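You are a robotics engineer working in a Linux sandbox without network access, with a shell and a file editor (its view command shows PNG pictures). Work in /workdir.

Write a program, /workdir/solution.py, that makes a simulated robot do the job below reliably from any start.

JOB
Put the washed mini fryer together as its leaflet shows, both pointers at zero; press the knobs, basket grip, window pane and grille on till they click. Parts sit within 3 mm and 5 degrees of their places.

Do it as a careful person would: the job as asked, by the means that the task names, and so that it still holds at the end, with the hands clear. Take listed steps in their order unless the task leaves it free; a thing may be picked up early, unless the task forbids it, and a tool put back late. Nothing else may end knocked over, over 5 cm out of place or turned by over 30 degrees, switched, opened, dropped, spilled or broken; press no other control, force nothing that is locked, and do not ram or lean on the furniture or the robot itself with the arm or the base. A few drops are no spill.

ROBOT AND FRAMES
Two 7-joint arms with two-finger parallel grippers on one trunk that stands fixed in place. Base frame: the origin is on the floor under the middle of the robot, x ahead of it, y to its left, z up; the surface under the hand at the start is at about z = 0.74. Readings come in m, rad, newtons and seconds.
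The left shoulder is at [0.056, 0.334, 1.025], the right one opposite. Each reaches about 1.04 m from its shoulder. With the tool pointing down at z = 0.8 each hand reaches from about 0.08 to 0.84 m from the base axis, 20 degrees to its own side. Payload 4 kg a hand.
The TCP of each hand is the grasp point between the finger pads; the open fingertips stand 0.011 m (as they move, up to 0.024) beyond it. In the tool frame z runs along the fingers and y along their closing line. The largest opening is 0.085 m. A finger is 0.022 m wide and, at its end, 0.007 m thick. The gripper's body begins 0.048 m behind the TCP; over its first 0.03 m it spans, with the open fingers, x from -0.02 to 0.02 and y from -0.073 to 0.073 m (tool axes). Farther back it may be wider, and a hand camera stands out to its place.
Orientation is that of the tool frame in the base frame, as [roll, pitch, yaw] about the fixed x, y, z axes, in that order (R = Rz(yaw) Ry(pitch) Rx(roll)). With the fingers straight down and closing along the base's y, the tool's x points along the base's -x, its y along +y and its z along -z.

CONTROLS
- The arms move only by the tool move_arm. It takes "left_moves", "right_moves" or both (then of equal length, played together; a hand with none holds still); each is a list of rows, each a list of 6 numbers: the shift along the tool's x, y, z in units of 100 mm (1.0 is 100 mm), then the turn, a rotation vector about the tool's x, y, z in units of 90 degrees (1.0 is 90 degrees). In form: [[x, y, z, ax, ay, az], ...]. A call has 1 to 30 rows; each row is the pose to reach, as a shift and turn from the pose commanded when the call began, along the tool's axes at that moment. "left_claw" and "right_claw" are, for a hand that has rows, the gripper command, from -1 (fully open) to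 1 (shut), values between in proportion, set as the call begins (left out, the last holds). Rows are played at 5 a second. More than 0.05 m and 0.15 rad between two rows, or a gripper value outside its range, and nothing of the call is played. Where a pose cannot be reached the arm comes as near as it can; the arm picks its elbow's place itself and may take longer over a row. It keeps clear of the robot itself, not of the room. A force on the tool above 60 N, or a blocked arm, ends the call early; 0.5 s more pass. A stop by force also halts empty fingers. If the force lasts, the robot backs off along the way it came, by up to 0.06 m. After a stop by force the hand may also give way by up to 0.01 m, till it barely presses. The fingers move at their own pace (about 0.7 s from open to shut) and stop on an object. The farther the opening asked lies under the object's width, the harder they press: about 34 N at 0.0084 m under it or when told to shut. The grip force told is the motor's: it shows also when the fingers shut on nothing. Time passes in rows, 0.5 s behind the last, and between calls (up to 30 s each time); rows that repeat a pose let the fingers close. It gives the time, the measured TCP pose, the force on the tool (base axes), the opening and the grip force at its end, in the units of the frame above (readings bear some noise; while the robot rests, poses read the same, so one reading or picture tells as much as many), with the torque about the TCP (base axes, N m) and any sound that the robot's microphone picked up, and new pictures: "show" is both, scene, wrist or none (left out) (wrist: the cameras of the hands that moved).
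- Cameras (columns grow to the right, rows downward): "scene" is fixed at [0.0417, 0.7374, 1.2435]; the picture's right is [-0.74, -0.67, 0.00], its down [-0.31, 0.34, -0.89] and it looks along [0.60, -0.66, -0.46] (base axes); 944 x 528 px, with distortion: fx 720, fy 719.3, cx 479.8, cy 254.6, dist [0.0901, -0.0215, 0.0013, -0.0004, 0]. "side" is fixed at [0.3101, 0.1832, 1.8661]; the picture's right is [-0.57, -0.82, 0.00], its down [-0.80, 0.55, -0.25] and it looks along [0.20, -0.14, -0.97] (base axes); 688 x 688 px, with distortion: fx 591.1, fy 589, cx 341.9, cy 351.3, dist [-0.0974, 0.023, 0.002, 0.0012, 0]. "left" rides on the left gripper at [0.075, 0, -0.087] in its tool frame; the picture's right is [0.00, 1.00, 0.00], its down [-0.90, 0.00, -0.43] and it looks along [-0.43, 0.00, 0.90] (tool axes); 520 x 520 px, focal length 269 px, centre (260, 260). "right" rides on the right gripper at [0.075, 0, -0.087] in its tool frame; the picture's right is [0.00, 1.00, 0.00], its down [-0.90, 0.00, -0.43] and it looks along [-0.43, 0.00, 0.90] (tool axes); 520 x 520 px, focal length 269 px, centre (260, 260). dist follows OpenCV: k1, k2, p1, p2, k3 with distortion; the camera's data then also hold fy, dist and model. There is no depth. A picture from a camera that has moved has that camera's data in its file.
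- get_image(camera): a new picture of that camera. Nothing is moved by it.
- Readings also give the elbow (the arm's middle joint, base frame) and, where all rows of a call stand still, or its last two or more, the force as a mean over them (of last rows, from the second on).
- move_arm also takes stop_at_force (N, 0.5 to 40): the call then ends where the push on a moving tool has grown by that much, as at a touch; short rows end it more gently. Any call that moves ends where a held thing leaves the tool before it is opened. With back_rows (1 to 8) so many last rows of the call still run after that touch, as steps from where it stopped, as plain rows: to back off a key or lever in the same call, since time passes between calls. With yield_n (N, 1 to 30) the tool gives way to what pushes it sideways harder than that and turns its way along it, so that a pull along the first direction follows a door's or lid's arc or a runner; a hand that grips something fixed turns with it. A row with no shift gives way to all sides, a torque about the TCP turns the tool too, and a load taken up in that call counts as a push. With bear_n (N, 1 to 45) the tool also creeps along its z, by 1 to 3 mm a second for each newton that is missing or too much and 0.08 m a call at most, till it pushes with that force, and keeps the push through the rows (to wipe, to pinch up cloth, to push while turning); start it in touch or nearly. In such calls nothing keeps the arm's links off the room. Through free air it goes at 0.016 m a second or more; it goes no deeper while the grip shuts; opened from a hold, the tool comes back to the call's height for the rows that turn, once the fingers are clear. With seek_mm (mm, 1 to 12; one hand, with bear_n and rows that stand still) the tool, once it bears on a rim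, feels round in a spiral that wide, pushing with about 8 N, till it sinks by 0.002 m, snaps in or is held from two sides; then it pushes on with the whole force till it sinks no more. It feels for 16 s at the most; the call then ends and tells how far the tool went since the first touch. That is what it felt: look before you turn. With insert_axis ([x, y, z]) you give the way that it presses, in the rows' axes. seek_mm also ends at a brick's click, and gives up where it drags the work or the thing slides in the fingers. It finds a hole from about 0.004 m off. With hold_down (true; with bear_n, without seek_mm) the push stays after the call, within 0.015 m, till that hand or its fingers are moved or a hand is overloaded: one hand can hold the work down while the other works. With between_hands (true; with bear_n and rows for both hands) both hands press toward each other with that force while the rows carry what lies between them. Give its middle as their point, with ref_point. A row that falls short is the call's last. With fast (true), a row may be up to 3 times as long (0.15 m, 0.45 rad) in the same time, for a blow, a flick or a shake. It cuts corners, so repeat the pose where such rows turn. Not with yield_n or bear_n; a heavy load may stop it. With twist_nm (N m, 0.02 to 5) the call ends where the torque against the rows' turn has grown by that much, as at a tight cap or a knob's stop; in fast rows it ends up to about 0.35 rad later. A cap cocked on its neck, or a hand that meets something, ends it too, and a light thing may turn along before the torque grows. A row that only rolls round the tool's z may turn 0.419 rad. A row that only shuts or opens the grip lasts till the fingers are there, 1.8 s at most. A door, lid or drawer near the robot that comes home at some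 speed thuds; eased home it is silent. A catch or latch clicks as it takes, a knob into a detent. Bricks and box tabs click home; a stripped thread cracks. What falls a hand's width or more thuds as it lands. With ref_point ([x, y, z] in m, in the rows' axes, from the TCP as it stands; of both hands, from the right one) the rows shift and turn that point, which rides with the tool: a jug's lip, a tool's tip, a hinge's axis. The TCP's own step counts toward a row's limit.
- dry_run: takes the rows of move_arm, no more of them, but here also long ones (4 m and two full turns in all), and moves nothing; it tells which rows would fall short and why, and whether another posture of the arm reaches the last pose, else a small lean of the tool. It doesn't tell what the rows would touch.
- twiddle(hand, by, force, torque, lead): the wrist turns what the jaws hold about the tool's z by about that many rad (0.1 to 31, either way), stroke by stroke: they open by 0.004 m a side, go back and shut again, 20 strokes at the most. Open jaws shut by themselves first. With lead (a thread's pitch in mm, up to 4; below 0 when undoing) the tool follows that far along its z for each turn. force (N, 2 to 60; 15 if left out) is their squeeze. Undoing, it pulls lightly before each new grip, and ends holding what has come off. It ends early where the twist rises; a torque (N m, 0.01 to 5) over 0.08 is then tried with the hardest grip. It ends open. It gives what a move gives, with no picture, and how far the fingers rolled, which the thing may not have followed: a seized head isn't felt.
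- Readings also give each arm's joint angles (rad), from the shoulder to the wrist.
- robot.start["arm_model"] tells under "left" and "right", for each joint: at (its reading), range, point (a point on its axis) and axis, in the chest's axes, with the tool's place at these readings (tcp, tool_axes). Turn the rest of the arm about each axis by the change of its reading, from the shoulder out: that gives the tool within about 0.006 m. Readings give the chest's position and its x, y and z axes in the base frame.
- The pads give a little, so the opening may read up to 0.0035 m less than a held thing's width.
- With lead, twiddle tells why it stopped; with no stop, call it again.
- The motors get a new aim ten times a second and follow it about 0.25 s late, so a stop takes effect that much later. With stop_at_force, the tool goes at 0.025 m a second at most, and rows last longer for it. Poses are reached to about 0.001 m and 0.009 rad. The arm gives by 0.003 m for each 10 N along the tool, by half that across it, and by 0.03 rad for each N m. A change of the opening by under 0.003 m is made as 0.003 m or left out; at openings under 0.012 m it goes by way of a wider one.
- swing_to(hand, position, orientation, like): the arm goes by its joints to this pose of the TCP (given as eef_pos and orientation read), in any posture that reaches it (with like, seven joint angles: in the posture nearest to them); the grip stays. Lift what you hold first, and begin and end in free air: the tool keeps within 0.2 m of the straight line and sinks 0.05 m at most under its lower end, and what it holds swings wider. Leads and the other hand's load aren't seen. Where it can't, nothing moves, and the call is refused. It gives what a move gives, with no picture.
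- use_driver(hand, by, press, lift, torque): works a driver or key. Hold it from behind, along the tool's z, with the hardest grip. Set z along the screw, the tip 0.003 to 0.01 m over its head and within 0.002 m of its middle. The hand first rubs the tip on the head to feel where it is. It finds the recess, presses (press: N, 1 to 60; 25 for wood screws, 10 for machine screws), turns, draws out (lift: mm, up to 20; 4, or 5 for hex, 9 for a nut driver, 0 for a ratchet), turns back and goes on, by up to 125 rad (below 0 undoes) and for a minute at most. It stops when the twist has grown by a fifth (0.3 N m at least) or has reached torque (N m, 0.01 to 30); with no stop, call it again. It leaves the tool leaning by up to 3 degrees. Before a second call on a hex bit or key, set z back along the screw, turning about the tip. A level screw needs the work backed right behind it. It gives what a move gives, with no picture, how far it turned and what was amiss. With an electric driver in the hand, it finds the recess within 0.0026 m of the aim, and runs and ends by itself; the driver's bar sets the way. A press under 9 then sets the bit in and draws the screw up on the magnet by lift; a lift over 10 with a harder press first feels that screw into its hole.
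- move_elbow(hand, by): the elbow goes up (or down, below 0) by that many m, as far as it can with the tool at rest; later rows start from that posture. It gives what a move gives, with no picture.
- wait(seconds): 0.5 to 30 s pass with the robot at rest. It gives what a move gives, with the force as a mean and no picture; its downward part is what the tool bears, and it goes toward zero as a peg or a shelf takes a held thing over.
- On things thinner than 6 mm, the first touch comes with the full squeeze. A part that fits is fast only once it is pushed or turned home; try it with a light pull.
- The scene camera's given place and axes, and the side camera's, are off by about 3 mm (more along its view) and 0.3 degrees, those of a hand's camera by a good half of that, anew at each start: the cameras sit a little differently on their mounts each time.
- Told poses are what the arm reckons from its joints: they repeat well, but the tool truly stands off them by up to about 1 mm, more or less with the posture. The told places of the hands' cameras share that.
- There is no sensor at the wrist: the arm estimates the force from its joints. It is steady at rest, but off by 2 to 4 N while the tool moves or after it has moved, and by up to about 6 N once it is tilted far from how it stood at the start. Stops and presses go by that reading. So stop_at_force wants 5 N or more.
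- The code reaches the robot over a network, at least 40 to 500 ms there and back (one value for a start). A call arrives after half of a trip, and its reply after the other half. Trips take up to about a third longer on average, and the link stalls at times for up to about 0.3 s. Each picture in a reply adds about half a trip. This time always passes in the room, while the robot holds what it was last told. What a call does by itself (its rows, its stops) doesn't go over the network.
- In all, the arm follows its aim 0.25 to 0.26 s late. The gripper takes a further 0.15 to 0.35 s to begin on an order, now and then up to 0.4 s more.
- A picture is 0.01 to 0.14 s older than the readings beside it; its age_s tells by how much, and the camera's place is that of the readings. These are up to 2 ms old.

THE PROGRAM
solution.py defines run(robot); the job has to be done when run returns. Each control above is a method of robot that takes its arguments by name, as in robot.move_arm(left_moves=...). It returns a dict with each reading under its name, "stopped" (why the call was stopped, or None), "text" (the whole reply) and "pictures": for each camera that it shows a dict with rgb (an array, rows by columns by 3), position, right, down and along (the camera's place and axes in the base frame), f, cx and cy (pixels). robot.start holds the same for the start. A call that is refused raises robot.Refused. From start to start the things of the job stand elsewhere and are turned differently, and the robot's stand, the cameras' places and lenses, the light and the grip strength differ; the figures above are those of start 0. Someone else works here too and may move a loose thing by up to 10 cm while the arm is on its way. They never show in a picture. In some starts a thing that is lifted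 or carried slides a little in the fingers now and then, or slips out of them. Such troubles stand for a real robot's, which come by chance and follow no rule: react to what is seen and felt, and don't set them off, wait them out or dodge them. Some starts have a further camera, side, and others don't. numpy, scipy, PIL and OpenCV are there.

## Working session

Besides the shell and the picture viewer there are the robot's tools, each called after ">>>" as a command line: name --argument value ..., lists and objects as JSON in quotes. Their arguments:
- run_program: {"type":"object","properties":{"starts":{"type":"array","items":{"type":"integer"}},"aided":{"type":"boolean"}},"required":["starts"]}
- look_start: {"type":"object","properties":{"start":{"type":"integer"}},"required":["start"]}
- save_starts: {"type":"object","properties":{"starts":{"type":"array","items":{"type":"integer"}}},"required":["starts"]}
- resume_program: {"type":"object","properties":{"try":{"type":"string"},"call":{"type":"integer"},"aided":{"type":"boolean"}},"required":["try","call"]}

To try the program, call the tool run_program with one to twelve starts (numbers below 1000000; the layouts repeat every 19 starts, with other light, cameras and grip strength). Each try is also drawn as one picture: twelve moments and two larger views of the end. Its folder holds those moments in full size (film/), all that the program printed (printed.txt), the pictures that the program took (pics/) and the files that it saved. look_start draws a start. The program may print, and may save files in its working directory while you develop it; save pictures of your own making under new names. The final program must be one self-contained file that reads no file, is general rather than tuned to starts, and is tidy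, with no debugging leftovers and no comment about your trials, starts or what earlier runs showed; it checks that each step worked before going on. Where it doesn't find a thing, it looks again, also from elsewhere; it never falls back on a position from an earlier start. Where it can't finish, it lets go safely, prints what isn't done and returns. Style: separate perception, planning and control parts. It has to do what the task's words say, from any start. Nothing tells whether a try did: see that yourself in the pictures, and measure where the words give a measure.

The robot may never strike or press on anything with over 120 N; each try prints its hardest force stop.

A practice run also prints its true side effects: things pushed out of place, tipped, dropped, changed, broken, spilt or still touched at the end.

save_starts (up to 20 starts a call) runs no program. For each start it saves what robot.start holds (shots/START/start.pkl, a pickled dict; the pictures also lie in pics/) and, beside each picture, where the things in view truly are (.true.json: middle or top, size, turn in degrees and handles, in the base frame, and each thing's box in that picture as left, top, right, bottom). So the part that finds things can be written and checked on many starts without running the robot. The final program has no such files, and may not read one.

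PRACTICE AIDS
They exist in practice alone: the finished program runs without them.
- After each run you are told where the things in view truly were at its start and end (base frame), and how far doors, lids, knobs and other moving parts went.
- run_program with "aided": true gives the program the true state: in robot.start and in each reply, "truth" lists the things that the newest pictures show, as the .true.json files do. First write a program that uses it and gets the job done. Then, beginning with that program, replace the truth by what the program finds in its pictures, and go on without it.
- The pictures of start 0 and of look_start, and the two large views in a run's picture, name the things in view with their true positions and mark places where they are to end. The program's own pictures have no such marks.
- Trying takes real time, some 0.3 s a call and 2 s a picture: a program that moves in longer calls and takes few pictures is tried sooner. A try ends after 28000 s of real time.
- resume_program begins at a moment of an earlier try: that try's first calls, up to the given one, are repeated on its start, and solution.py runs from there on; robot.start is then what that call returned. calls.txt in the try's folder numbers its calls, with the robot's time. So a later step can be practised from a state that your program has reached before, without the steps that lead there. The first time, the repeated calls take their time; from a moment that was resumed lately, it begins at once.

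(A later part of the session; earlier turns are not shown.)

```bash
cd /workdir; cat src/16_models.py src/20_perception.py
```

```text
FINGER_PADS = Shape(*(
    Stroke([(x, side * y, z) for x, y, z in corners[::side]], np.multiply(normal, (1, side, 1)), tone)
    for side in (1, -1) for corners, normal, tone in (
        (((11, 43.8, 5.4), (11, 43.8, -26.05), (11, 48.9, -26.05), (11, 48.9, -4.6)), (1, 0, 0), LIGHT),
        (((11, 48.9, 7.4), (11, 43, 7.4)), (1, 0, 0), DARK),
        (((6, 42.5, 11.4), (-7, 42.5, 11.4)), (0, -1, 0), DARK),
        (((-11, 42.5, 7.4), (-11, 42.5, -24)), (0, -1, 0), DARK))), spacing=1.5)


def mark(x, y, length, breadth, radius, z, tone):
    return Block(x, y, length, breadth, radius, z, z, tone)


def mark_below(*measures):
    block = mark(*measures)
    ring = block.ring(block.top)[::-1] / MM
    return Stroke((*ring, ring[0]), (0, 0, -1), block.tone)


SHAPES = {
    'leaflet': Shape(
        Stroke(((61, 210, 265), (-96.6, 210, 4.2), (-96.6, -210, 4.2), (61, -210, 265)), (-0.86, 0, 0.52), LIGHT), spacing=6),
    'housing': Shape(
        Block(-0.9, 0, 178.9, 149, 21.6, 10, 119.2, LIGHT, wall=2.8, hole=DARK), Block(-0.9, 0, 179.1, 151.4, 22, 0, 10),
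        Block(122, 0, 43.8, 88.8, 6, 0, 72.8, wall=2), Block(94, 0, 12, 88, 0, 0, 73, None),
        Block(-107.7, 0, 34, 39.9, 0, 100, 118.2), *(Block(-0.9, side * 81.8, 78.5, 14, 3, 81.7, 95.7) for side in (-1, 1)),
        spacing=4, sure=0.65),
    'cover': Shape(
        Block(0, 0, 185.8, 156.1, 25.3, 4, 20, ANY, flare=-0.8, crease=LIGHT), mark(-48, 0, 37.5, 87.4, 4, 21.3, DARK),
        Block(0, 0, 13, 82.2, 2.5, 46.1, 51), Block(51.9, 0, 45.4, 89.5, 0, 21.7, 36.2, wall=3),
        *(Block(51.9 + side * 23, 0, 8, 26, 0, 21, 39, None) for side in (-1, 1)), spacing=3, sure=0.73),
    'pan': Shape(
        Block(0, 0, 187.2, 157.3, 25.9, 89.7, 91.7, wall=9.9, hole=DARK), Block(0, 0, 168.6, 138.8, 16, 0, 89.7, flare=2.9, wall=2),
        spacing=4, sure=0.66),
    'heater': Shape(
        Block(81.1, 0, 51.7, 111.9, 8.7, 90.5, 125.5), mark(81.1, 0, 46.5, 106.7, 0, 127.1, LIGHT),
        mark(97.2, 0, 6.4, 6.4, 3.2, 127.1, DARK), *(mark(x, 0, 10.2, 108.4, 0, 8, LIGHT) for x in (-88.5, -23.2)),
        *(mark(-56, y, 54, 3.1, 0, 2, LIGHT) for y in (-50.2, -18.1, 18.1, 50.2)), spacing=3, sure=0.73),
    'basket': Shape(
        mark(24.6, 0, 125.5, 111.5, 14.9, 56, LIGHT), mark(24.6, 0, 122.3, 108.3, 13.3, 56, DARK),
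        Block(-77.7, 0, 22.8, 27.1, 0, 71, 81.6, ANY, crease=ANY), Block(-77.6, 0, 12.4, 11.6, 0, 81.6, 92.1, ANY, crease=ANY),
        *(mark(-53, side * 9.9, 26, 1.75, 0, 78.1, LIGHT) for side in (-1, 1)), spacing=3, sure=0.76),
    'pane': Shape(Block(0, 0, 49.75, 99.8, 11.4, 4.9, 11, wall=8.9, hole=LIGHT), Block(0, 0, 37, 87, 4, 0, 5, None, wall=1.5),
                  mark_below(0, 0, 31.7, 81.4, 1, 10.5, LIGHT), spacing=2),
    'grille': Shape(
        Block(0, 0, 49.5, 94.6, 2, 0, 10.2, ANY, crease=LIGHT),
        mark_below(0, 0, 51.4, 95.2, 3, 0, LIGHT), mark_below(0, 0, 48, 92.1, 1, 0, DARK),
        *(mark(7.74 * row, side * (16.7 - 6.7 * (row % 2) + 13.4 * slot), 3.6, 9.9, 1.4, 11.3, DARK)
          for row in range(-2, 3) for side in (-1, 1) for slot in range(2 + row % 2)), spacing=2.5, sure=0.75),
    'grip': Shape(
        Block(39.5, 0, 24.7, 22.2, 6.7, 0.6, 16.9), Block(-6.5, 0, 89.5, 19.7, 9.3, 3.8, 16.4, taper=-0.3),
        Block(34, 0, 13, 19, 3, 3, 19, None), mark(13.5, 0, 15.7, 9.8, 0, 19.7, LIGHT), spacing=2),
    'dark pad': Shape(Block(0, 0, 37.6, 81.65, 1, 1.4, 6.3), spacing=2),
    'pale pad': Shape(Block(0, 0, 37.9, 81.75, 1, 1.2, 6.5, ANY, crease=LIGHT), spacing=2),
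    'knob': Shape(
        Block(-0.2, 0, 24.1, 24.1, 12.05, 0.25, 15.5, flare=2), mark(-6.8, 0, 13.75, 2.7, 0, 17.3, LIGHT), spacing=1.2, sure=0.84),
}
SHADES = {'pale pad': (0.75, np.inf), 'dark pad': (0, 0.7)}
# The dark pad shows no edges against the dark ends of the cover's well.
WELL_ENDS = Shape(*(Block(51.9, side * 29, 47, 37, 0, 21, 45) for side in (-1, 1)), spacing=50)

# ======================================================================================
# Perception: pictures
# ======================================================================================

TOLD_MOUNT = frame(CAMERA_PLACE, CAMERA_AXES)


class Picture:
    """A hand camera's picture with its true place, its edges and what the hand hides in it."""

    def __init__(self, raw, mount, gap):
        axes = Rotation.from_matrix(np.column_stack([raw['right'], raw['down'], raw['along']])).as_matrix()
        self.tool = frame(raw['position'], axes) @ inverse(TOLD_MOUNT)
        self.camera = self.tool @ mount
        self.focal, self.centre = raw['f'], np.array([raw['cx'], raw['cy']]) - 0.5
        self.rgb = np.asarray(raw['rgb'], np.float32)
        red, green, blue = cv2.split(self.rgb)
        self.layers = cv2.merge([(red + green + blue) / 3, 0.7 * (red - 1.12 * blue)])     # lightness, woodiness
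        self.masked, self.maps = np.zeros(red.shape, np.uint8), {}
        if gap is not None:
            self.mask(self.tool, finger_hulls(gap))

    @property
    def eye(self):
        return self.camera[:3, 3]

    def pixels(self, points):
        local = carry(inverse(self.camera), points)
        return local[..., :2] / np.maximum(local[..., 2:], 0.005) * self.focal + self.centre

    def mask(self, pose, hulls):
        for hull in hulls:
            outline = cv2.convexHull(np.round(self.pixels(carry(pose, hull))).astype(np.int32))
            cv2.fillConvexPoly(self.masked, outline, 1)
            cv2.polylines(self.masked, [outline], True, 1, 4)
        self.maps.clear()

    def shows(self, pixels):
        inside = np.all((pixels > 4) & (pixels < np.array(self.masked.shape[::-1]) - 5), axis=-1)
        column, row = np.where(inside[..., None], pixels, 0).astype(int).T
        return inside & (self.masked[row, column] == 0).T

    def outward(self, points, tangents):
        """The pixels of edge points and the directions there that lead out of the thing."""
        pixels = self.pixels(points)
        along = self.pixels(points + 0.001 * tangents) - pixels
        return pixels, along[:, ::-1] * (-1, 1) / np.maximum(np.linalg.norm(along, axis=1, keepdims=True), 1e-9)

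    def nearest_edges(self, pixels, normals, tones, reach):
        """For each pixel, how far along its normal a fitting edge lies, and how clear that is (0 to 1)."""
        steps = np.arange(-reach - 3, reach + 3.1, 0.5)
        profile = 0
        for aside in (-1.2, 0, 1.2):
            spots = (pixels + aside * normals[:, ::-1] * (-1, 1))[:, None] + steps[:, None] * normals[:, None]
            profile += cv2.remap(self.layers, spots.astype(np.float32), None, cv2.INTER_LINEAR, None, cv2.BORDER_REPLICATE) / 3
        slopes = 2 * ndimage.gaussian_filter1d(profile, 1.3, axis=1, order=1, mode='nearest')
        strength = edge_strength(slopes[..., 0], slopes[..., 1], tones[:, None])
        before, here, after = strength[:, :-2], strength[:, 1:-1], strength[:, 2:]
        offsets = steps[1:-1] + 0.25 * (before - after) / np.minimum(before - 2 * here + after, -1e-6)
        contrast = here / (profile[:, 1:-1, 0] + 30)
        clear = (here > before) & (here >= after) & (abs(offsets) < reach + 0.5)
        clear = clear * contrast ** 2 / (contrast ** 2 + FAINT ** 2)
        best = np.argmax(clear * contrast ** 0.3 / (1 + (offsets / reach) ** 2), axis=1)
        chosen = np.arange(len(pixels)), best
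        return np.where(clear[chosen] > 0, offsets[chosen], 0), clear[chosen]


FAINT = 0.035


def edge_strength(lighter, woodier, tones):
    """How much a change of lightness and colour, going outward, looks like the edge of a thing of that tone."""
    return np.hypot(np.where(tones == ANY, lighter, np.maximum(-tones * lighter, 0)), np.maximum(woodier, 0))


def finger_hulls(gap):
    """Point sets that enclose the palm and the links of the fingers, in the tool's frame."""
    tip, half = finger_reach(gap) / MM, gap / 2 / MM
    links = ((20, ((0, -50), (25, -50), (45, -58), (45, -75), (0, -75))),
             (11, ((half, tip - 1), (half + 7, tip - 1), (half + 7, tip - 38), (half, tip - 38))),
             (7, ((half + 7, tip - 10), (half + 13, tip - 15), (half + 14, tip - 40), (half + 5, tip - 45))),
             (19, ((half + 3, tip - 42), (half + 10, tip - 38), (half + 16, tip - 43), (24, -70), (5, -70))),
             (10, ((half + 5, tip - 38), (half + 28, tip - 47), (68 + half / 5, -60), (60, -80))))
    return [np.array([(x, side * y, z) for x in (-depth, depth) for y, z in outline]) * MM
            for depth, outline in links for side in (-1, 1)]


# ======================================================================================
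# Perception: fitting
# ======================================================================================

@dataclass
class Sighting:
    pose: np.ndarray
    support: float          # the share of the edges in view that were found
    seen: float             # the share of the edges that face the camera and are in view


def edges_in_view(shape, pose, picture, others):
    """The shape's edge points that nothing hides: places, tangents, tones and weights."""
    eye = carry(inverse(pose), picture.eye)
    shown, tangents, tones = shape.facing(eye)
    clear = ~shape.hides(shape.points[shown], eye, shape.owners[shown])
    whole = shape.weights[shown][clear].sum()
    points = carry(pose, shape.points[shown])
    clear &= picture.shows(picture.pixels(points))
    for other, place in others:
        into = inverse(place)
        clear[clear] = ~other.hides(carry(into, points[clear]), carry(into, picture.eye))
    return shape.points[shown][clear], tangents[clear], tones[clear], shape.weights[shown][clear], whole


def refine(shape, pictures, pose, prior, spread, others=(), reaches=(5, 4, 3, 2, 2, 1.5, 1.5), pivot=None):
    """Fit a shape's edges to the pictures, starting from `pose`.

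    `spread` tells how far it is likely to be from `prior`: in mm along and degrees about the axes
    of `pivot`, a frame that is the part's own unless it is given.
    """
    pivot = prior if pivot is None else pivot
    stiffness = 1 / (np.array(spread, float) * np.repeat((MM, np.pi / 180), 3)) ** 2
    for turn_number, reach in enumerate(reaches):
        if turn_number in (0, 3):
            views = [(picture, *edges_in_view(shape, pose, picture, others)) for picture in pictures]
            views = [view for view in views if len(view[1]) > 3]
            if not views:
                return Sighting(pose, 0.0, 0.0)
        moved = inverse(pivot) @ pose @ inverse(prior) @ pivot
        drift = np.concatenate([moved[:3, 3], Rotation.from_matrix(moved[:3, :3]).as_rotvec()])
        matrix, pull, found = np.diag(stiffness), -stiffness * drift, 0.0
        for picture, points, tangents, tones, weights, _ in views:
            placed = carry(pose, points)
            pixels, normals = picture.outward(placed, tangents @ pose[:3, :3].T)
            offsets, clear = picture.nearest_edges(pixels, normals, tones, reach)
            local = carry(inverse(picture.camera), placed)
            slope = np.column_stack([normals, -np.sum(normals * local[:, :2], axis=1) / local[:, 2]])
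            slope = (slope * picture.focal / local[:, 2:]) @ picture.camera[:3, :3].T @ pivot[:3, :3]
            rows = np.hstack([slope, np.cross(carry(inverse(pivot), placed) - drift[:3], slope)])
            trust = weights * clear / (1 + (offsets / (0.4 * reach)) ** 2)
            matrix += rows.T @ (rows * trust[:, None])
            pull += rows.T @ (offsets * trust)
            found += np.sum(weights * clear / (1 + offsets ** 4))
        step = np.linalg.solve(matrix, pull)
        moved = frame(drift[:3] + step[:3], turn(np.degrees(step[3:])) @ turn(np.degrees(drift[3:])))
        pose = pivot @ moved @ inverse(pivot) @ prior
    in_view = [view[4].sum() for view in views]
    return Sighting(pose, found / sum(in_view), max(part / view[5] for part, view in zip(in_view, views)))


# ======================================================================================
# Perception: searching
# ======================================================================================

DIRECTIONS = 16
UNSEEN = 12             # what an edge that is out of sight counts for, in percent of a clear one


def edge_maps(picture, slack):
    """For each tone and outward direction, how well an edge fits within `slack` pixels of each pixel."""
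    if not picture.maps:
        smooth = cv2.GaussianBlur(picture.layers, None, 0.8)
        across, down = (cv2.Sobel(smooth, -1, dx, 1 - dx, scale=1 / 8) / (smooth[..., :1] + 30) for dx in (1, 0))
        picture.maps[0] = np.zeros((3, DIRECTIONS, *picture.masked.shape), np.uint8)
        for direction in range(DIRECTIONS):
            cos, sin = (float(function(2 * np.pi * direction / DIRECTIONS)) for function in (np.cos, np.sin))
            outward, sideways = cos * across + sin * down, cos * down - sin * across
            askew = 1.3 * np.hypot(sideways[..., 0], sideways[..., 1])
            for tone in (DARK, ANY, LIGHT):
                contrast = np.maximum(edge_strength(outward[..., 0], outward[..., 1], np.array(tone)) - askew, 0) ** 2
                picture.maps[0][tone, direction] = cv2.GaussianBlur(100 * contrast / (contrast + FAINT ** 2), None, 0.7)
    if slack not in picture.maps:
        disc = cv2.getStructuringElement(cv2.MORPH_ELLIPSE, (2 * slack + 1,) * 2)
        maps = np.array([[cv2.dilate(layer, disc) for layer in layers] for layers in picture.maps[0]], np.int8)
        maps -= (0.7 * maps[ANY].mean(axis=0) + UNSEEN).astype(np.int8)
        maps[..., picture.masked > 0] = maps[..., [0, -1], :] = maps[..., [0, -1]] = 0
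        picture.maps[slack] = maps
    return picture.maps[slack]


def rate(shape, pictures, pose, shifts, slack, count=48):
    """How well the shape's edges fit at `pose`, moved by each of the `shifts`."""
    total = np.zeros(len(shifts))
    for picture in pictures:
        maps = edge_maps(picture, slack)
        shown, tangents, tones = shape.facing(carry(inverse(pose), picture.eye))
        if len(shown):
            marks = np.cumsum(shape.weights[shown])
            chosen = np.searchsorted(marks, (np.arange(count) + 0.5) / count * marks[-1])
            points = carry(pose, shape.points[shown[chosen]])
            normals = picture.outward(points, tangents[chosen] @ pose[:3, :3].T)[1]
            directions = np.round(np.arctan2(normals[:, 1], normals[:, 0]) / 2 / np.pi * DIRECTIONS).astype(np.int32)
            local = (carry(inverse(picture.camera), points).T[:, :, None].astype(np.float32)
                     + np.ascontiguousarray((shifts @ picture.camera[:3, :3]).T[:, None], np.float32))
            scale = np.float32(picture.focal) / np.maximum(local[2], 0.005)
            columns, rows = (np.clip(local[axis] * scale + np.float32(picture.centre[axis] + 0.5), 0, size - 1).astype(np.int32)
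                             for axis, size in enumerate(picture.masked.shape[::-1]))
            layer = (tones[chosen].astype(np.int32) % 3 * DIRECTIONS + directions % DIRECTIONS) * maps.shape[2]
            total += maps.take((rows + layer[:, None]) * maps.shape[3] + columns).sum(axis=0) / count / 100
    return total


def grid(*ranges):
    """All the shifts within (reach, step) in mm along each axis."""
    return np.array(list(product(*(np.arange(-reach, reach + step / 2, step) for reach, step in ranges)))) * MM


def calibrate_mount(raw):
    """The camera's true pose on the tool, from where it sees the wide open fingers; None if it doesn't."""
    picture = Picture(raw, TOLD_MOUNT, None)
    shifts = grid((5, 0.5), (5, 0.5), (9, 1)) @ picture.camera[:3, :3].T
    guess = frame(shifts[rate(FINGER_PADS, [picture], picture.tool, shifts, 1, 64).argmax()]) @ picture.tool
    sighting = refine(FINGER_PADS, [picture], guess, picture.tool, (2, 2, 4, 0.1, 0.1, 0.1), pivot=picture.camera,
                      reaches=(2, 2, 1.5, 1.5))
    return inverse(sighting.pose) @ picture.camera if sighting.support > 0.65 else None
```

```bash
cd /workdir; cat src/22_finding.py src/40_control.py src/90_dev.py dev/h_drop.py
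```

```text
# ======================================================================================
# Perception: finding the parts
# ======================================================================================

BENCH = np.array([(0.22, -0.53), (0.98, 0.46)])     # the corners of the stretch of table that is searched
TILE = 0.2
# How far a part may be from a guess, in mm along and degrees about the base's axes:
STEADY = (3, 3, 0.3, 0.1, 0.1, 15)      # it has kept its height and its tilt
LEVEL = (3, 3, 6, 0.1, 0.1, 15)         # it has kept its tilt
LOOSE = (3, 3, 5, 5, 5, 15)
GLIMPSE = 0.15          # with less than this share of its edges in view, nothing can be said about a part


def known(things, part):
    return [thing for thing in things if thing is not part and thing.pose is not None]


def occluders(part, things):
    others = [(SHAPES[thing.kind_name], thing.pose) for thing in known(things, part)]
    if part.kind_name == 'dark pad' and part.host.pose is not None:
        others.append((WELL_ENDS, part.host.pose))
    return others


def share_in_view(part, picture, things):
    *_, weights, whole = edges_in_view(SHAPES[part.kind_name], part.pose, picture, occluders(part, things))
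    return weights.sum() / max(whole, 1)


def has_its_shade(part, pose, picture):
    """Whether a pad is as light or as dark as it should be, compared with what lies round it."""
    if part.kind_name not in SHADES:
        return True
    levels = []
    for across in ((-8, 0, 8), (-38, -33, 33, 38)):
        pixels = picture.pixels(carry(pose, np.array(list(product(across, range(-30, 31, 6), [7]))) * MM))
        columns, rows = pixels[picture.shows(pixels)].astype(int).T
        levels.append(np.median(picture.layers[rows, columns, 0]) if len(rows) else np.nan)
    least, most = SHADES[part.kind_name]
    return least < levels[0] / levels[1] < most


def fit_part(part, pictures, things, guess, spread):
    pivot = frame(carry(guess, part.kind.middle))
    return refine(SHAPES[part.kind_name], pictures, guess, guess, spread, occluders(part, things), pivot=pivot)


def best_start(shape, pictures, poses, shifts):
    """Of all the poses, each moved by all the shifts, the one at which the shape's edges fit best."""
    scores = np.array([rate(shape, pictures, pose, shifts, 2, 96) for pose in poses])
    pose, shift = np.unravel_index(scores.argmax(), scores.shape)
    return frame(shifts[shift]) @ poses[pose]


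def follow(part, pictures, things, guess, spread=STEADY):
    """Fit a part that lies within a centimetre of `guess`."""
    shape = SHAPES[part.kind_name]
    poses = [swung(guess, carry(guess, part.kind.middle), UP * np.degrees(0.002 * step / shape.radius)) for step in range(-3, 4)]
    start = best_start(shape, pictures, poses, grid((9, 1.5), (9, 1.5), (0, 1)))
    near, far = (fit_part(part, pictures, things, pose, spread) for pose in (guess, start))
    return far if far.support > near.support + 0.02 else near


def confirm(part, pictures, things, sighting, leniency=0.0):
    """The sighting with the support that the pictures give it one by one; None if that isn't enough."""
    views = [fit_part(part, [picture], things, sighting.pose, STEADY) for picture in pictures]
    seen = np.array([view.seen for view in views])
    if seen.max() < GLIMPSE or not has_its_shade(part, sighting.pose, pictures[seen.argmax()]):
        return None
    support = np.average([view.support for view in views], weights=seen ** 2)
    clearest = views[int(np.argmax(seen * [view.support for view in views]))]
    return Sighting(clearest.pose, support, seen.sum()) if support > SHAPES[part.kind_name].sure - leniency else None


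def measure(part, pictures, things):
    """Where exactly a part is, and whether it lies otherwise than was thought; None if it isn't there."""
    steady = follow(part, pictures, things, part.pose, LEVEL if part.kind.perch and not part.on_fryer else STEADY)
    loose = follow(part, pictures, things, steady.pose, LOOSE)
    changed = loose.support > steady.support + 0.07
    sighting = confirm(part, pictures, things, loose if changed else steady, leniency=0.08 * part.on_fryer)
    return sighting and (sighting.pose, changed)


def gauge(part, picture):
    """Where a held part is, which may have slid down in the fingers or, held by one end, sagged."""
    shape, guess = SHAPES[part.kind_name], part.pose
    pivot = frame(picture.tool[:3, 3], guess[:3, :3])
    lever = np.clip(carry(inverse(pivot) @ guess, part.kind.middle)[0] / 0.03, -1, 1)
    poses = [swung(guess, pivot[:3, 3], guess[:3, 1] * lever * angle) for angle in (0, 1.5, 3, 4.5, 6, 8)]
    start = best_start(shape, [picture], poses, grid((0, 1), (0, 1), (9, 1)) - UP * 0.007)
    spread = (0.7, 0.7, 6, 0.3, 0.3 + 3 * abs(lever), np.degrees(0.0005 / shape.radius))
    near, far = (refine(shape, [picture], pose, guess, spread, pivot=pivot) for pose in (guess, start))
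    return far if far.support > near.support + 0.04 else near


def rests_of(kind, step, most=180):
    """The poses in which a kind of part lies on the origin, tipped to all sides in steps of so many degrees."""
    rests = []
    for tilt in range(0, min(most, 90 if kind.two_faced else 180) + 1, step):
        sides = max(round(360 * np.sin(np.radians(tilt)) / step), 1)
        rests += [kind.resting(turn(UP * 360 * side / sides)[1] * tilt) for side in range(sides)]
    return rests


def likely_poses(part, pictures, things, rests, area, heights):
    """The poses between the corners `area` at which the part's edges fit, the best first."""
    shape = SHAPES[part.kind_name]
    step = 2.2 * (2 + int(np.searchsorted((0.02, 0.07), shape.radius)))
    yaws = np.linspace(0, part.kind.period, int(part.kind.period / np.degrees(1.3 * step * MM / shape.radius)), endpoint=False)
    counts = np.ceil(np.ptp(area, axis=0) / TILE - 0.01).astype(int)
    size = np.ptp(area, axis=0) / counts
    scores, poses = [], []
    for tile in np.ndindex(*counts):
        middle = np.append(area[0] + (np.array(tile) + 0.5) * size, TABLE + np.mean(heights))
        plane = grid((size[0] / 2 / MM, step), (size[1] / 2 / MM, step), (0, 1))
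        for thing in known(things, part):
            if min(heights) < 0.02 or thing.kind is part.kind and thing.kind_name not in SHADES:
                plane = plane[thing.distances((middle + plane) * (1, 1, 0) + UP * (thing.corners[:, 2].min() + 0.003)) > 0.004]
        shifts = np.vstack([plane + UP * (height - np.mean(heights)) for height in heights])
        showing = [picture for picture in pictures if picture.shows(picture.pixels(middle + shifts)).any()]
        if not showing:
            continue
        slack = max(round(0.17 * step / min(np.linalg.norm(picture.eye - middle) for picture in showing)), round(step / 2.2))
        for rest, yaw in product(rests, yaws):
            pose = level(*middle, yaw) @ rest
            fits = rate(shape, showing, pose, shifts, slack)
            for _ in range(3):
                best = fits.argmax()
                if fits[best] > 0.1:
                    scores.append(fits[best])
                    poses.append(frame(shifts[best]) @ pose)
                    fits[np.sum((shifts - shifts[best]) ** 2, axis=1) < 0.02 ** 2] = 0
    scores, poses = np.array(scores), np.reshape(poses, (-1, 4, 4))
    middles = poses[:, :3, :3] @ part.kind.middle + poses[:, :3, 3]
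    while np.any(scores > 0):
        best = scores.argmax()
        yield poses[best]
        near = np.linalg.norm(middles - middles[best], axis=1) < 0.02
        scores[near] *= 0.97
        for twin in part.alike(poses[best]):
            cosines = (np.einsum('ij,nij->n', twin[:3, :3], poses[:, :3, :3]) - 1) / 2
            scores[near & (cosines > np.cos(np.radians(max(1.5 * yaws[1], 20))))] = 0


def search(part, pictures, things, area, rests, heights, leniency=0.0):
    """The sightings of a part between the corners `area`, the best first."""
    spread = LOOSE if len(rests) > 1 else LEVEL if len(heights) > 1 else STEADY
    found = []
    for _, pose in zip(range(16), likely_poses(part, pictures, things, rests, area, heights)):
        sighting = follow(part, pictures, things, pose, spread)
        if len(rests) > 1:
            sighting = fit_part(part, pictures, things, sighting.pose, spread)
        sighting = confirm(part, pictures, things, sighting, leniency) if sighting.support > 0.35 else None
        if sighting and sighting.seen > 0.6:
            found.append(sighting)
            if len(rests) == 1 and sighting.support > SHAPES[part.kind_name].sure + 0.14:
                break
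    return sorted(found, key=lambda sighting: -sighting.support)


def on_table(part):
    """The heights at which a part may lie off the fryer."""
    return sorted({0.0, part.kind.perch * MM})


def around(point, reach):
    """The corners of the stretch of table round a point."""
    return np.clip(point[:2] + np.array([[-reach], [reach]]), *BENCH)


def guess_poses(part, pictures, things, area):
    """Sightings of a part that may have fallen onto the table or the fryer: the plain ones first, then the doubtful."""
    fryer = [thing for thing in things if thing.fitted and thing.pose is not None]
    places = [(area, on_table(part))]
    if fryer:
        corners = np.vstack([thing.corners for thing in fryer])
        lowest = 0.03 if part.kind.height > 0.05 else 0.11
        places.append((np.array([corners[:, :2].min(axis=0), corners[:, :2].max(axis=0)]), np.arange(lowest, 0.175, 0.008)))
    doubtful = []
    for rests in ([part.kind.resting()], rests_of(part.kind, 90), rests_of(part.kind, 20)):
        for place, heights in places:
            for sighting in search(part, pictures, things, place, rests, heights, 0.2):
                if sighting.support > SHAPES[part.kind_name].sure:
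                    yield sighting
                else:
                    doubtful.append(sighting)
    yield from sorted(doubtful, key=lambda sighting: -sighting.support)


def how_it_lies(part, pictures, things):
    """A list with the best sighting of a part, tipped in any way, near its present pose, or with none."""
    low = part.corners[:, 2].min() - TABLE
    heights = low + np.array([-0.012, -0.006, 0, 0.006, 0.012]) if part.on_fryer else on_table(part)
    area = around(part.middle, 0.025)
    upright, tipped = (search(part, pictures, things, area, rests, heights, 0.05)
                       for rests in ([part.kind.resting()], rests_of(part.kind, 15)))
    if upright and not (tipped and tipped[0].support > upright[0].support + 0.04):
        return upright[:1]
    return tipped[:1]

# ======================================================================================
# Control
# ======================================================================================

class Setback(Exception):
    """A step didn't come off; the part has to be looked for and tried again."""
    weight = 1          # how many tries it uses up


class NotFound(Setback):
    weight = 5


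class Driver:
    """Moves the hands by poses in the base frame and keeps the newest readings."""
    ROWS, ROW_TURN = 30, 7.5

    def __init__(self, robot):
        self.robot = robot
        self.readings = robot.start
        self.aims = {hand: self.pose(hand) for hand in HANDS}
        self.snapped = False

    def pose(self, hand):
        angles = self.readings[hand + '_orientation']
        return frame(self.readings[hand + '_eef_pos'], Rotation.from_euler('xyz', angles).as_matrix())

    def gap(self, hand):
        return self.readings[hand + '_finger_gap']

    def elbow(self, hand):
        return np.array(self.readings[hand + '_elbow'])

    def call(self, control, **arguments):
        try:
            self.readings = getattr(self.robot, control)(**arguments)
        except self.robot.Refused as refusal:
            raise Setback(f'the robot refused a move ({refusal})') from refusal
        self.snapped |= 'snap' in str(self.readings.get('heard', ''))
        return self.readings['stopped']

    def resync(self, hands):
        for hand in hands:
            self.aims[hand] = self.pose(hand)

    def move(self, paths, step=0.04, gap=None, touch=None):
        """Follow each hand's list of poses; True if they got to the end without a stop."""
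        legs = [{hand: self.aims[hand] for hand in paths}] + [dict(zip(paths, poses)) for poses in zip(*paths.values())]
        lengths = [max(max(np.divide(apart(a[hand], b[hand]), (step, self.ROW_TURN))) for hand in paths)
                   for a, b in zip(legs, legs[1:])]
        marks = np.concatenate([[0], np.cumsum(np.maximum(lengths, 1e-6))])
        stations = np.interp(np.linspace(0, marks[-1], 2 + int(marks[-1]))[1:], marks, np.arange(len(legs)))
        rows = []
        for station in [*stations] + [stations[-1]] * (1 if touch else 2):
            leg = min(int(station), len(legs) - 2)
            rows.append({hand: between(legs[leg][hand], legs[leg + 1][hand], station - leg) for hand in paths})
        for first in range(0, len(rows), self.ROWS):
            batch = rows[first:first + self.ROWS]
            arguments = {'stop_at_force': touch} if touch else {}
            for hand in paths:
                arguments[hand + '_moves'] = [self.row(self.aims[hand], poses[hand]) for poses in batch]
                if gap is not None:
                    arguments[hand + '_claw'] = self.claw(gap)
            if stop := self.call('move_arm', **arguments):
                if 'left the tool' in stop:
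                    self.call('wait', seconds=1.0)
                self.resync(paths)
                return False
            self.aims.update(batch[-1])
        if any(apart(self.aims[hand], self.pose(hand))[0] > 0.004 for hand in paths) and not touch:
            self.resync(paths)
        return True

    @staticmethod
    def row(start, goal):
        step = inverse(start) @ goal
        return [*map(float, step[:3, 3] * 10), *map(float, Rotation.from_matrix(step[:3, :3]).as_rotvec(degrees=True) / 90)]

    @staticmethod
    def claw(gap):
        return float(np.clip(1 - 2 * gap / WIDEST, -1, 1))

    def grip(self, hands, gap):
        arguments = {hand + '_moves': [[0.0] * 6] for hand in hands}
        self.call('move_arm', **arguments, **{hand + '_claw': self.claw(gap) for hand in hands})

    def bear(self, hand, force, seek=None, pull=np.zeros(3)):
        """Press straight down, feeling round for a hole if `seek` (mm) is given or moving sideways by `pull`."""
        start = self.aims[hand]
        shares = np.linspace(0, 1, 5 + int(np.linalg.norm(pull) / 0.008))
        arguments = {hand + '_moves': [self.row(start, frame(pull * share) @ start) for share in shares], 'bear_n': force,
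                     'insert_axis': (start[:3, :3].T @ -UP).tolist()}
        self.call('move_arm', **arguments, **({'seek_mm': seek} if seek else {}))
        self.resync([hand])

    def swing(self, hand, tool, joints):
        angles = Rotation.from_matrix(tool[:3, :3]).as_euler('xyz')
        stopped = self.call('swing_to', hand=hand, position=tool[:3, 3].tolist(), orientation=angles.tolist(),
                            like=joints.tolist())
        self.aims[hand] = self.pose(hand) if stopped else tool

    def photograph(self, hand):
        return self.robot.get_image(camera=hand)['pictures'][hand]


# ---------------- development overlay ----------------
import pickle, sys, traceback, time
TRUE_NAMES={'housing':'mini fryer housing','pan':'enamel oil pan','heater':'heating unit','knob':'pointer knob','basket':'small mesh basket','grip':'basket grip','cover':'mini fryer cover','pane':'window pane','pale pad':'grease filter pad','dark pad':'charcoal filter pad','grille':'vent grille','leaflet':'mini fryer leaflet'}
LOG=open('log.txt','w'); SHOTS=[]; CTX=[]; ASM=[]; T0=time.time(); HOOKS=[]
def say(*a): print(*a,file=LOG,flush=True)
def P3(M): return 'None' if M is None else '(%.4f %.4f %.4f y%.1f t%.1f)'%(*M[:3,3],yaw_of(M),tilt_of(M))
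def stack():
    f=sys._getframe(2); n=[]
    while f:
        if f.f_code.co_name not in('call','move','<listcomp>','<dictcomp>','<module>','run','wrap','photograph','look','_call','_photo','inner') and 'solution' in f.f_code.co_filename: n.append(f.f_code.co_name)
        f=f.f_back
    return '<'.join(n[:3])
_c=Driver.call
def _call(s,control,**kw):
    st=_c(s,control,**kw); L=s.readings; s.n=getattr(s,'n',0)+1
    hs=[h for h in HANDS if h+'_moves' in kw or kw.get('hand')==h]
    say(s.n,'%.0f'%L['time_s'],stack(),{k:v for k,v in kw.items() if k in('stop_at_force','bear_n','seek_mm')} or '',*['%s %s n%d F%s g%.1f/%.0f E%.2f/%.2f'%(h[0],np.round(L[h+'_eef_pos'],4).tolist(),len(kw.get(h+'_moves',[])),L[h+'_contact_force'],L[h+'_finger_gap']*1e3,L[h+'_grip_force'],L[h+'_elbow'][1],np.linalg.norm(L[h+'_elbow']-ASM[0].arms[h].elbow(s.pose(h)))) for h in hs],'STOP '+st.replace('the force on the tool changed by as much as was asked','touch').replace('stopped in row','').replace('; the commanded pose is now the measured one','')[:200] if st else '','HEARD '+str(L['heard']) if L.get('heard') else '')
    return st
Driver.call=_call
def _photo(s,hand):
    r=s.robot.get_image(camera=hand); s.n=getattr(s,'n',0)+1; raw=dict(r['pictures'][hand]); raw['truth']=r.get('truth') or []; raw['n']=s.n
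    A=ASM[0]; cur=CTX[-1] if CTX else None
    SHOTS.append(dict({k:v for k,v in raw.items() if k!='rgb'},hand=hand,gap=s.gap(hand),why=stack(),part=cur,tool=s.pose(hand),aim=s.aims[hand],poses={p.name:(None if p.pose is None else p.pose.copy(),p.fitted) for p in A.things},hold=A.hold and (A.hold.part.name,A.hold.hands,A.hold.tools)))
    t=[(x['centre'],x['yaw']+90,x['tilt']) for x in raw['truth'] if cur and x['name']==TRUE_NAMES[next(p for p in A.things if p.name==cur).kind_name]]
    say(s.n,'PIC',hand[0],stack(),*(['true',*t] if t else []))
    return raw
Driver.photograph=_photo
def spy(owner,name,text,before=False):
    f=owner[name] if isinstance(owner,dict) else getattr(owner,name)
    def inner(*a,**k):
        if before: say(text(*a))
        r=f(*a,**k)
        if not before: say(text(r,*a))
        return r
    owner.__setitem__(name,inner) if isinstance(owner,dict) else setattr(owner,name,inner)
G=globals()
def _fit(s,step,part): CTX.append(part.name); return '===== %s cpu %.0f wall %.0f'%(part.name,time.process_time(),time.time()-T0)
spy(Assembly,'persist',_fit,True)
spy(Assembly,'take',lambda s,h:'  TAKE %s spin %.0f lean %s w %.0f %s -> %s'%(h.hands,*(lambda a:(a[0],np.round(a[1])))(spin_and_lean(h.part.pose@h.tools[0])),h.grasp.width*1e3,P3(h.part.pose),P3(h.goal)),True)
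spy(G,'search',lambda r,p,pics,T,area,rests,hs,*a:'  SEARCH %s r%d h%d cpu%.0f %s'%(p.name,len(rests),len(hs),time.process_time(),' '.join('%.2f%s'%(x.support,P3(x.pose)) for x in r[:3])))
spy(Scout,'find',lambda r,s,p:'  NOTE found %s %s'%(p.name,P3(r)))
spy(G,'plan_righting',lambda r,*a:'  NOTE righting %s cpu%.0f'%(r and (r.hands,P3(r.goal)),time.process_time()))
spy(G,'measure',lambda r,p,*a:'  MEASURE %s %s %s'%(p.name,P3(r[0] if r else None),'CHANGED' if r and r[1] else ''))
spy(G,'gauge',lambda r,p,*a:'  GAUGE %.2f d%s a%.1f %s'%(r.support,np.round((r.pose-p.pose)[:3,3]*1e3,1),apart(r.pose,p.pose)[1],'NOTE slid' if r.support>.55 and (apart(r.pose,p.pose)[0]>.002 or apart(r.pose,p.pose)[1]>2) else ''))
_follow=follow
def follow(part,pictures,things,guess,*a):
    r=_follow(part,pictures,things,guess,*a); who=sys._getframe(1).f_code.co_name
    if who not in('search',): say('    follow',who,part.name,'%.2f seen %.2f'%(r.support,r.seen),np.round((r.pose-guess)[:3,3]*1e3,1),'a%.1f'%apart(r.pose,guess)[1])
    return r
spy(Assembly,'is_seated',lambda r,s,p:'  SEATED %s %s a%.1f'%(r,np.round((inverse(p.nearest_seat())@p.pose)[:3,3]*1e3,1),apart(p.nearest_seat(),p.pose)[1]))
_init=Setback.__init__
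def init(s,msg): say('  SETBACK',msg); _init(s,msg)
Setback.__init__=init
def run(robot):
    A=Assembly(robot); ASM.append(A)
    try:
        if HOOKS: HOOKS[0](A)
        else: A.run()
    except Exception: say(traceback.format_exc()); print(traceback.format_exc()[-150:])
    finally: pickle.dump(SHOTS,open('shots.pkl','wb')); pickle.dump(A.mounts,open('mounts.pkl','wb')); say('END cpu %.0f wall %.0f'%(time.process_time(),time.time()-T0))
import os
SEED=int(os.getcwd().split('start')[-1]); RNG=np.random.default_rng(SEED+1000)
W={'oil pan':.35,'heating unit':.25,'temperature knob':.5,'timer knob':.4,'basket':.35,'basket grip':.55,'cover':.3,'window pane':.55,'grease filter pad':.4,'charcoal filter pad':.3,'grille':.55}
DROP={k for k,w in W.items() if RNG.random()<w}; say('NOTE drops',sorted(DROP))
_move=Driver.move
def move(s,paths,step=0.04,gap=None,touch=None):
    f=sys._getframe(1); A=ASM[0]
    if f.f_code.co_name=='convey' and f.f_back.f_code.co_name=='insert' and A.hold.part.name in DROP:
        h=A.hold; DROP.discard(h.part.name); lead=paths[h.hands[0]]
        L=np.cumsum([0]+[apart(a,b)[0] for a,b in zip(lead,lead[1:])]); fr=RNG.uniform(.25,.85); k=int(np.clip(np.searchsorted(L,fr*L[-1]),1,len(lead)-3))
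        first={n:p[:k] for n,p in paths.items()}; rest={n:p[k:k+2] for n,p in paths.items()}; ang=0
        if len(h.hands)==1 and h.part.kind.height<0.03 and RNG.random()<.7:
            n=h.hands[0]; room=Room([t for t in A.things if t is not h.part]); pts=np.vstack([hand_points(h.grasp.opening),carry(inverse(h.tools[0]),h.part.kind.corners)])
            for _ in range(60):
                ang=RNG.uniform(35,60); v=turn(UP*RNG.uniform(0,360))[0]*ang; up=RNG.uniform(0,.04); P=[raised(swung(p,p[:3,3],v),up) for p in (first[n][-1],*rest[n])]
                if all(A.arms[n].reaches(p) and room.clearance(carry(p,pts))>0.012 for p in P): first[n]=first[n]+[raised(first[n][-1],up),P[0]]; rest[n]=P[1:]; break
                ang=0
        _move(s,first,step); n=h.hands[RNG.integers(len(h.hands))]; say('NOTE DROP',h.part.name,'frac %.2f tilt %.0f'%(fr,ang),P3(s.pose(n)@inverse(h.tools[h.hands.index(n)])))
        if len(h.hands)==1: _move(s,rest,0.02,gap=min(h.grasp.width+0.03,WIDEST)); s.move({n:[raised(s.aims[n],0.04 if h.part.kind.height>.03 else 0.01)]})
        else: s.grip([n],0.04); s.move({n:[raised(s.aims[n],0.01)]})
        s.grip([n],0); return False
    return _move(s,paths,step,gap,touch)
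Driver.move=move
def dragtest(A):
    A.get_ready(A.parts[0]); N={p.name:p for p in A.parts}
    for name in ('grille','window pane','charcoal filter pad','basket grip','timer knob'):
        p=N[name]; CTX.append(name); say('=====',name)
        try:
            A.locate(p); before=p.pose; pl=plan_drag(A.things,A.arms,p); say('NOTE plan',pl and (pl[0],spin_and_lean(pl[1]),pl[2])); A.drag(p); A.locate(p); say('NOTE dragged',P3(before),P3(p.pose))
        except Setback as e: A.recover(p)
if SEED==57: HOOKS.append(dragtest)
```

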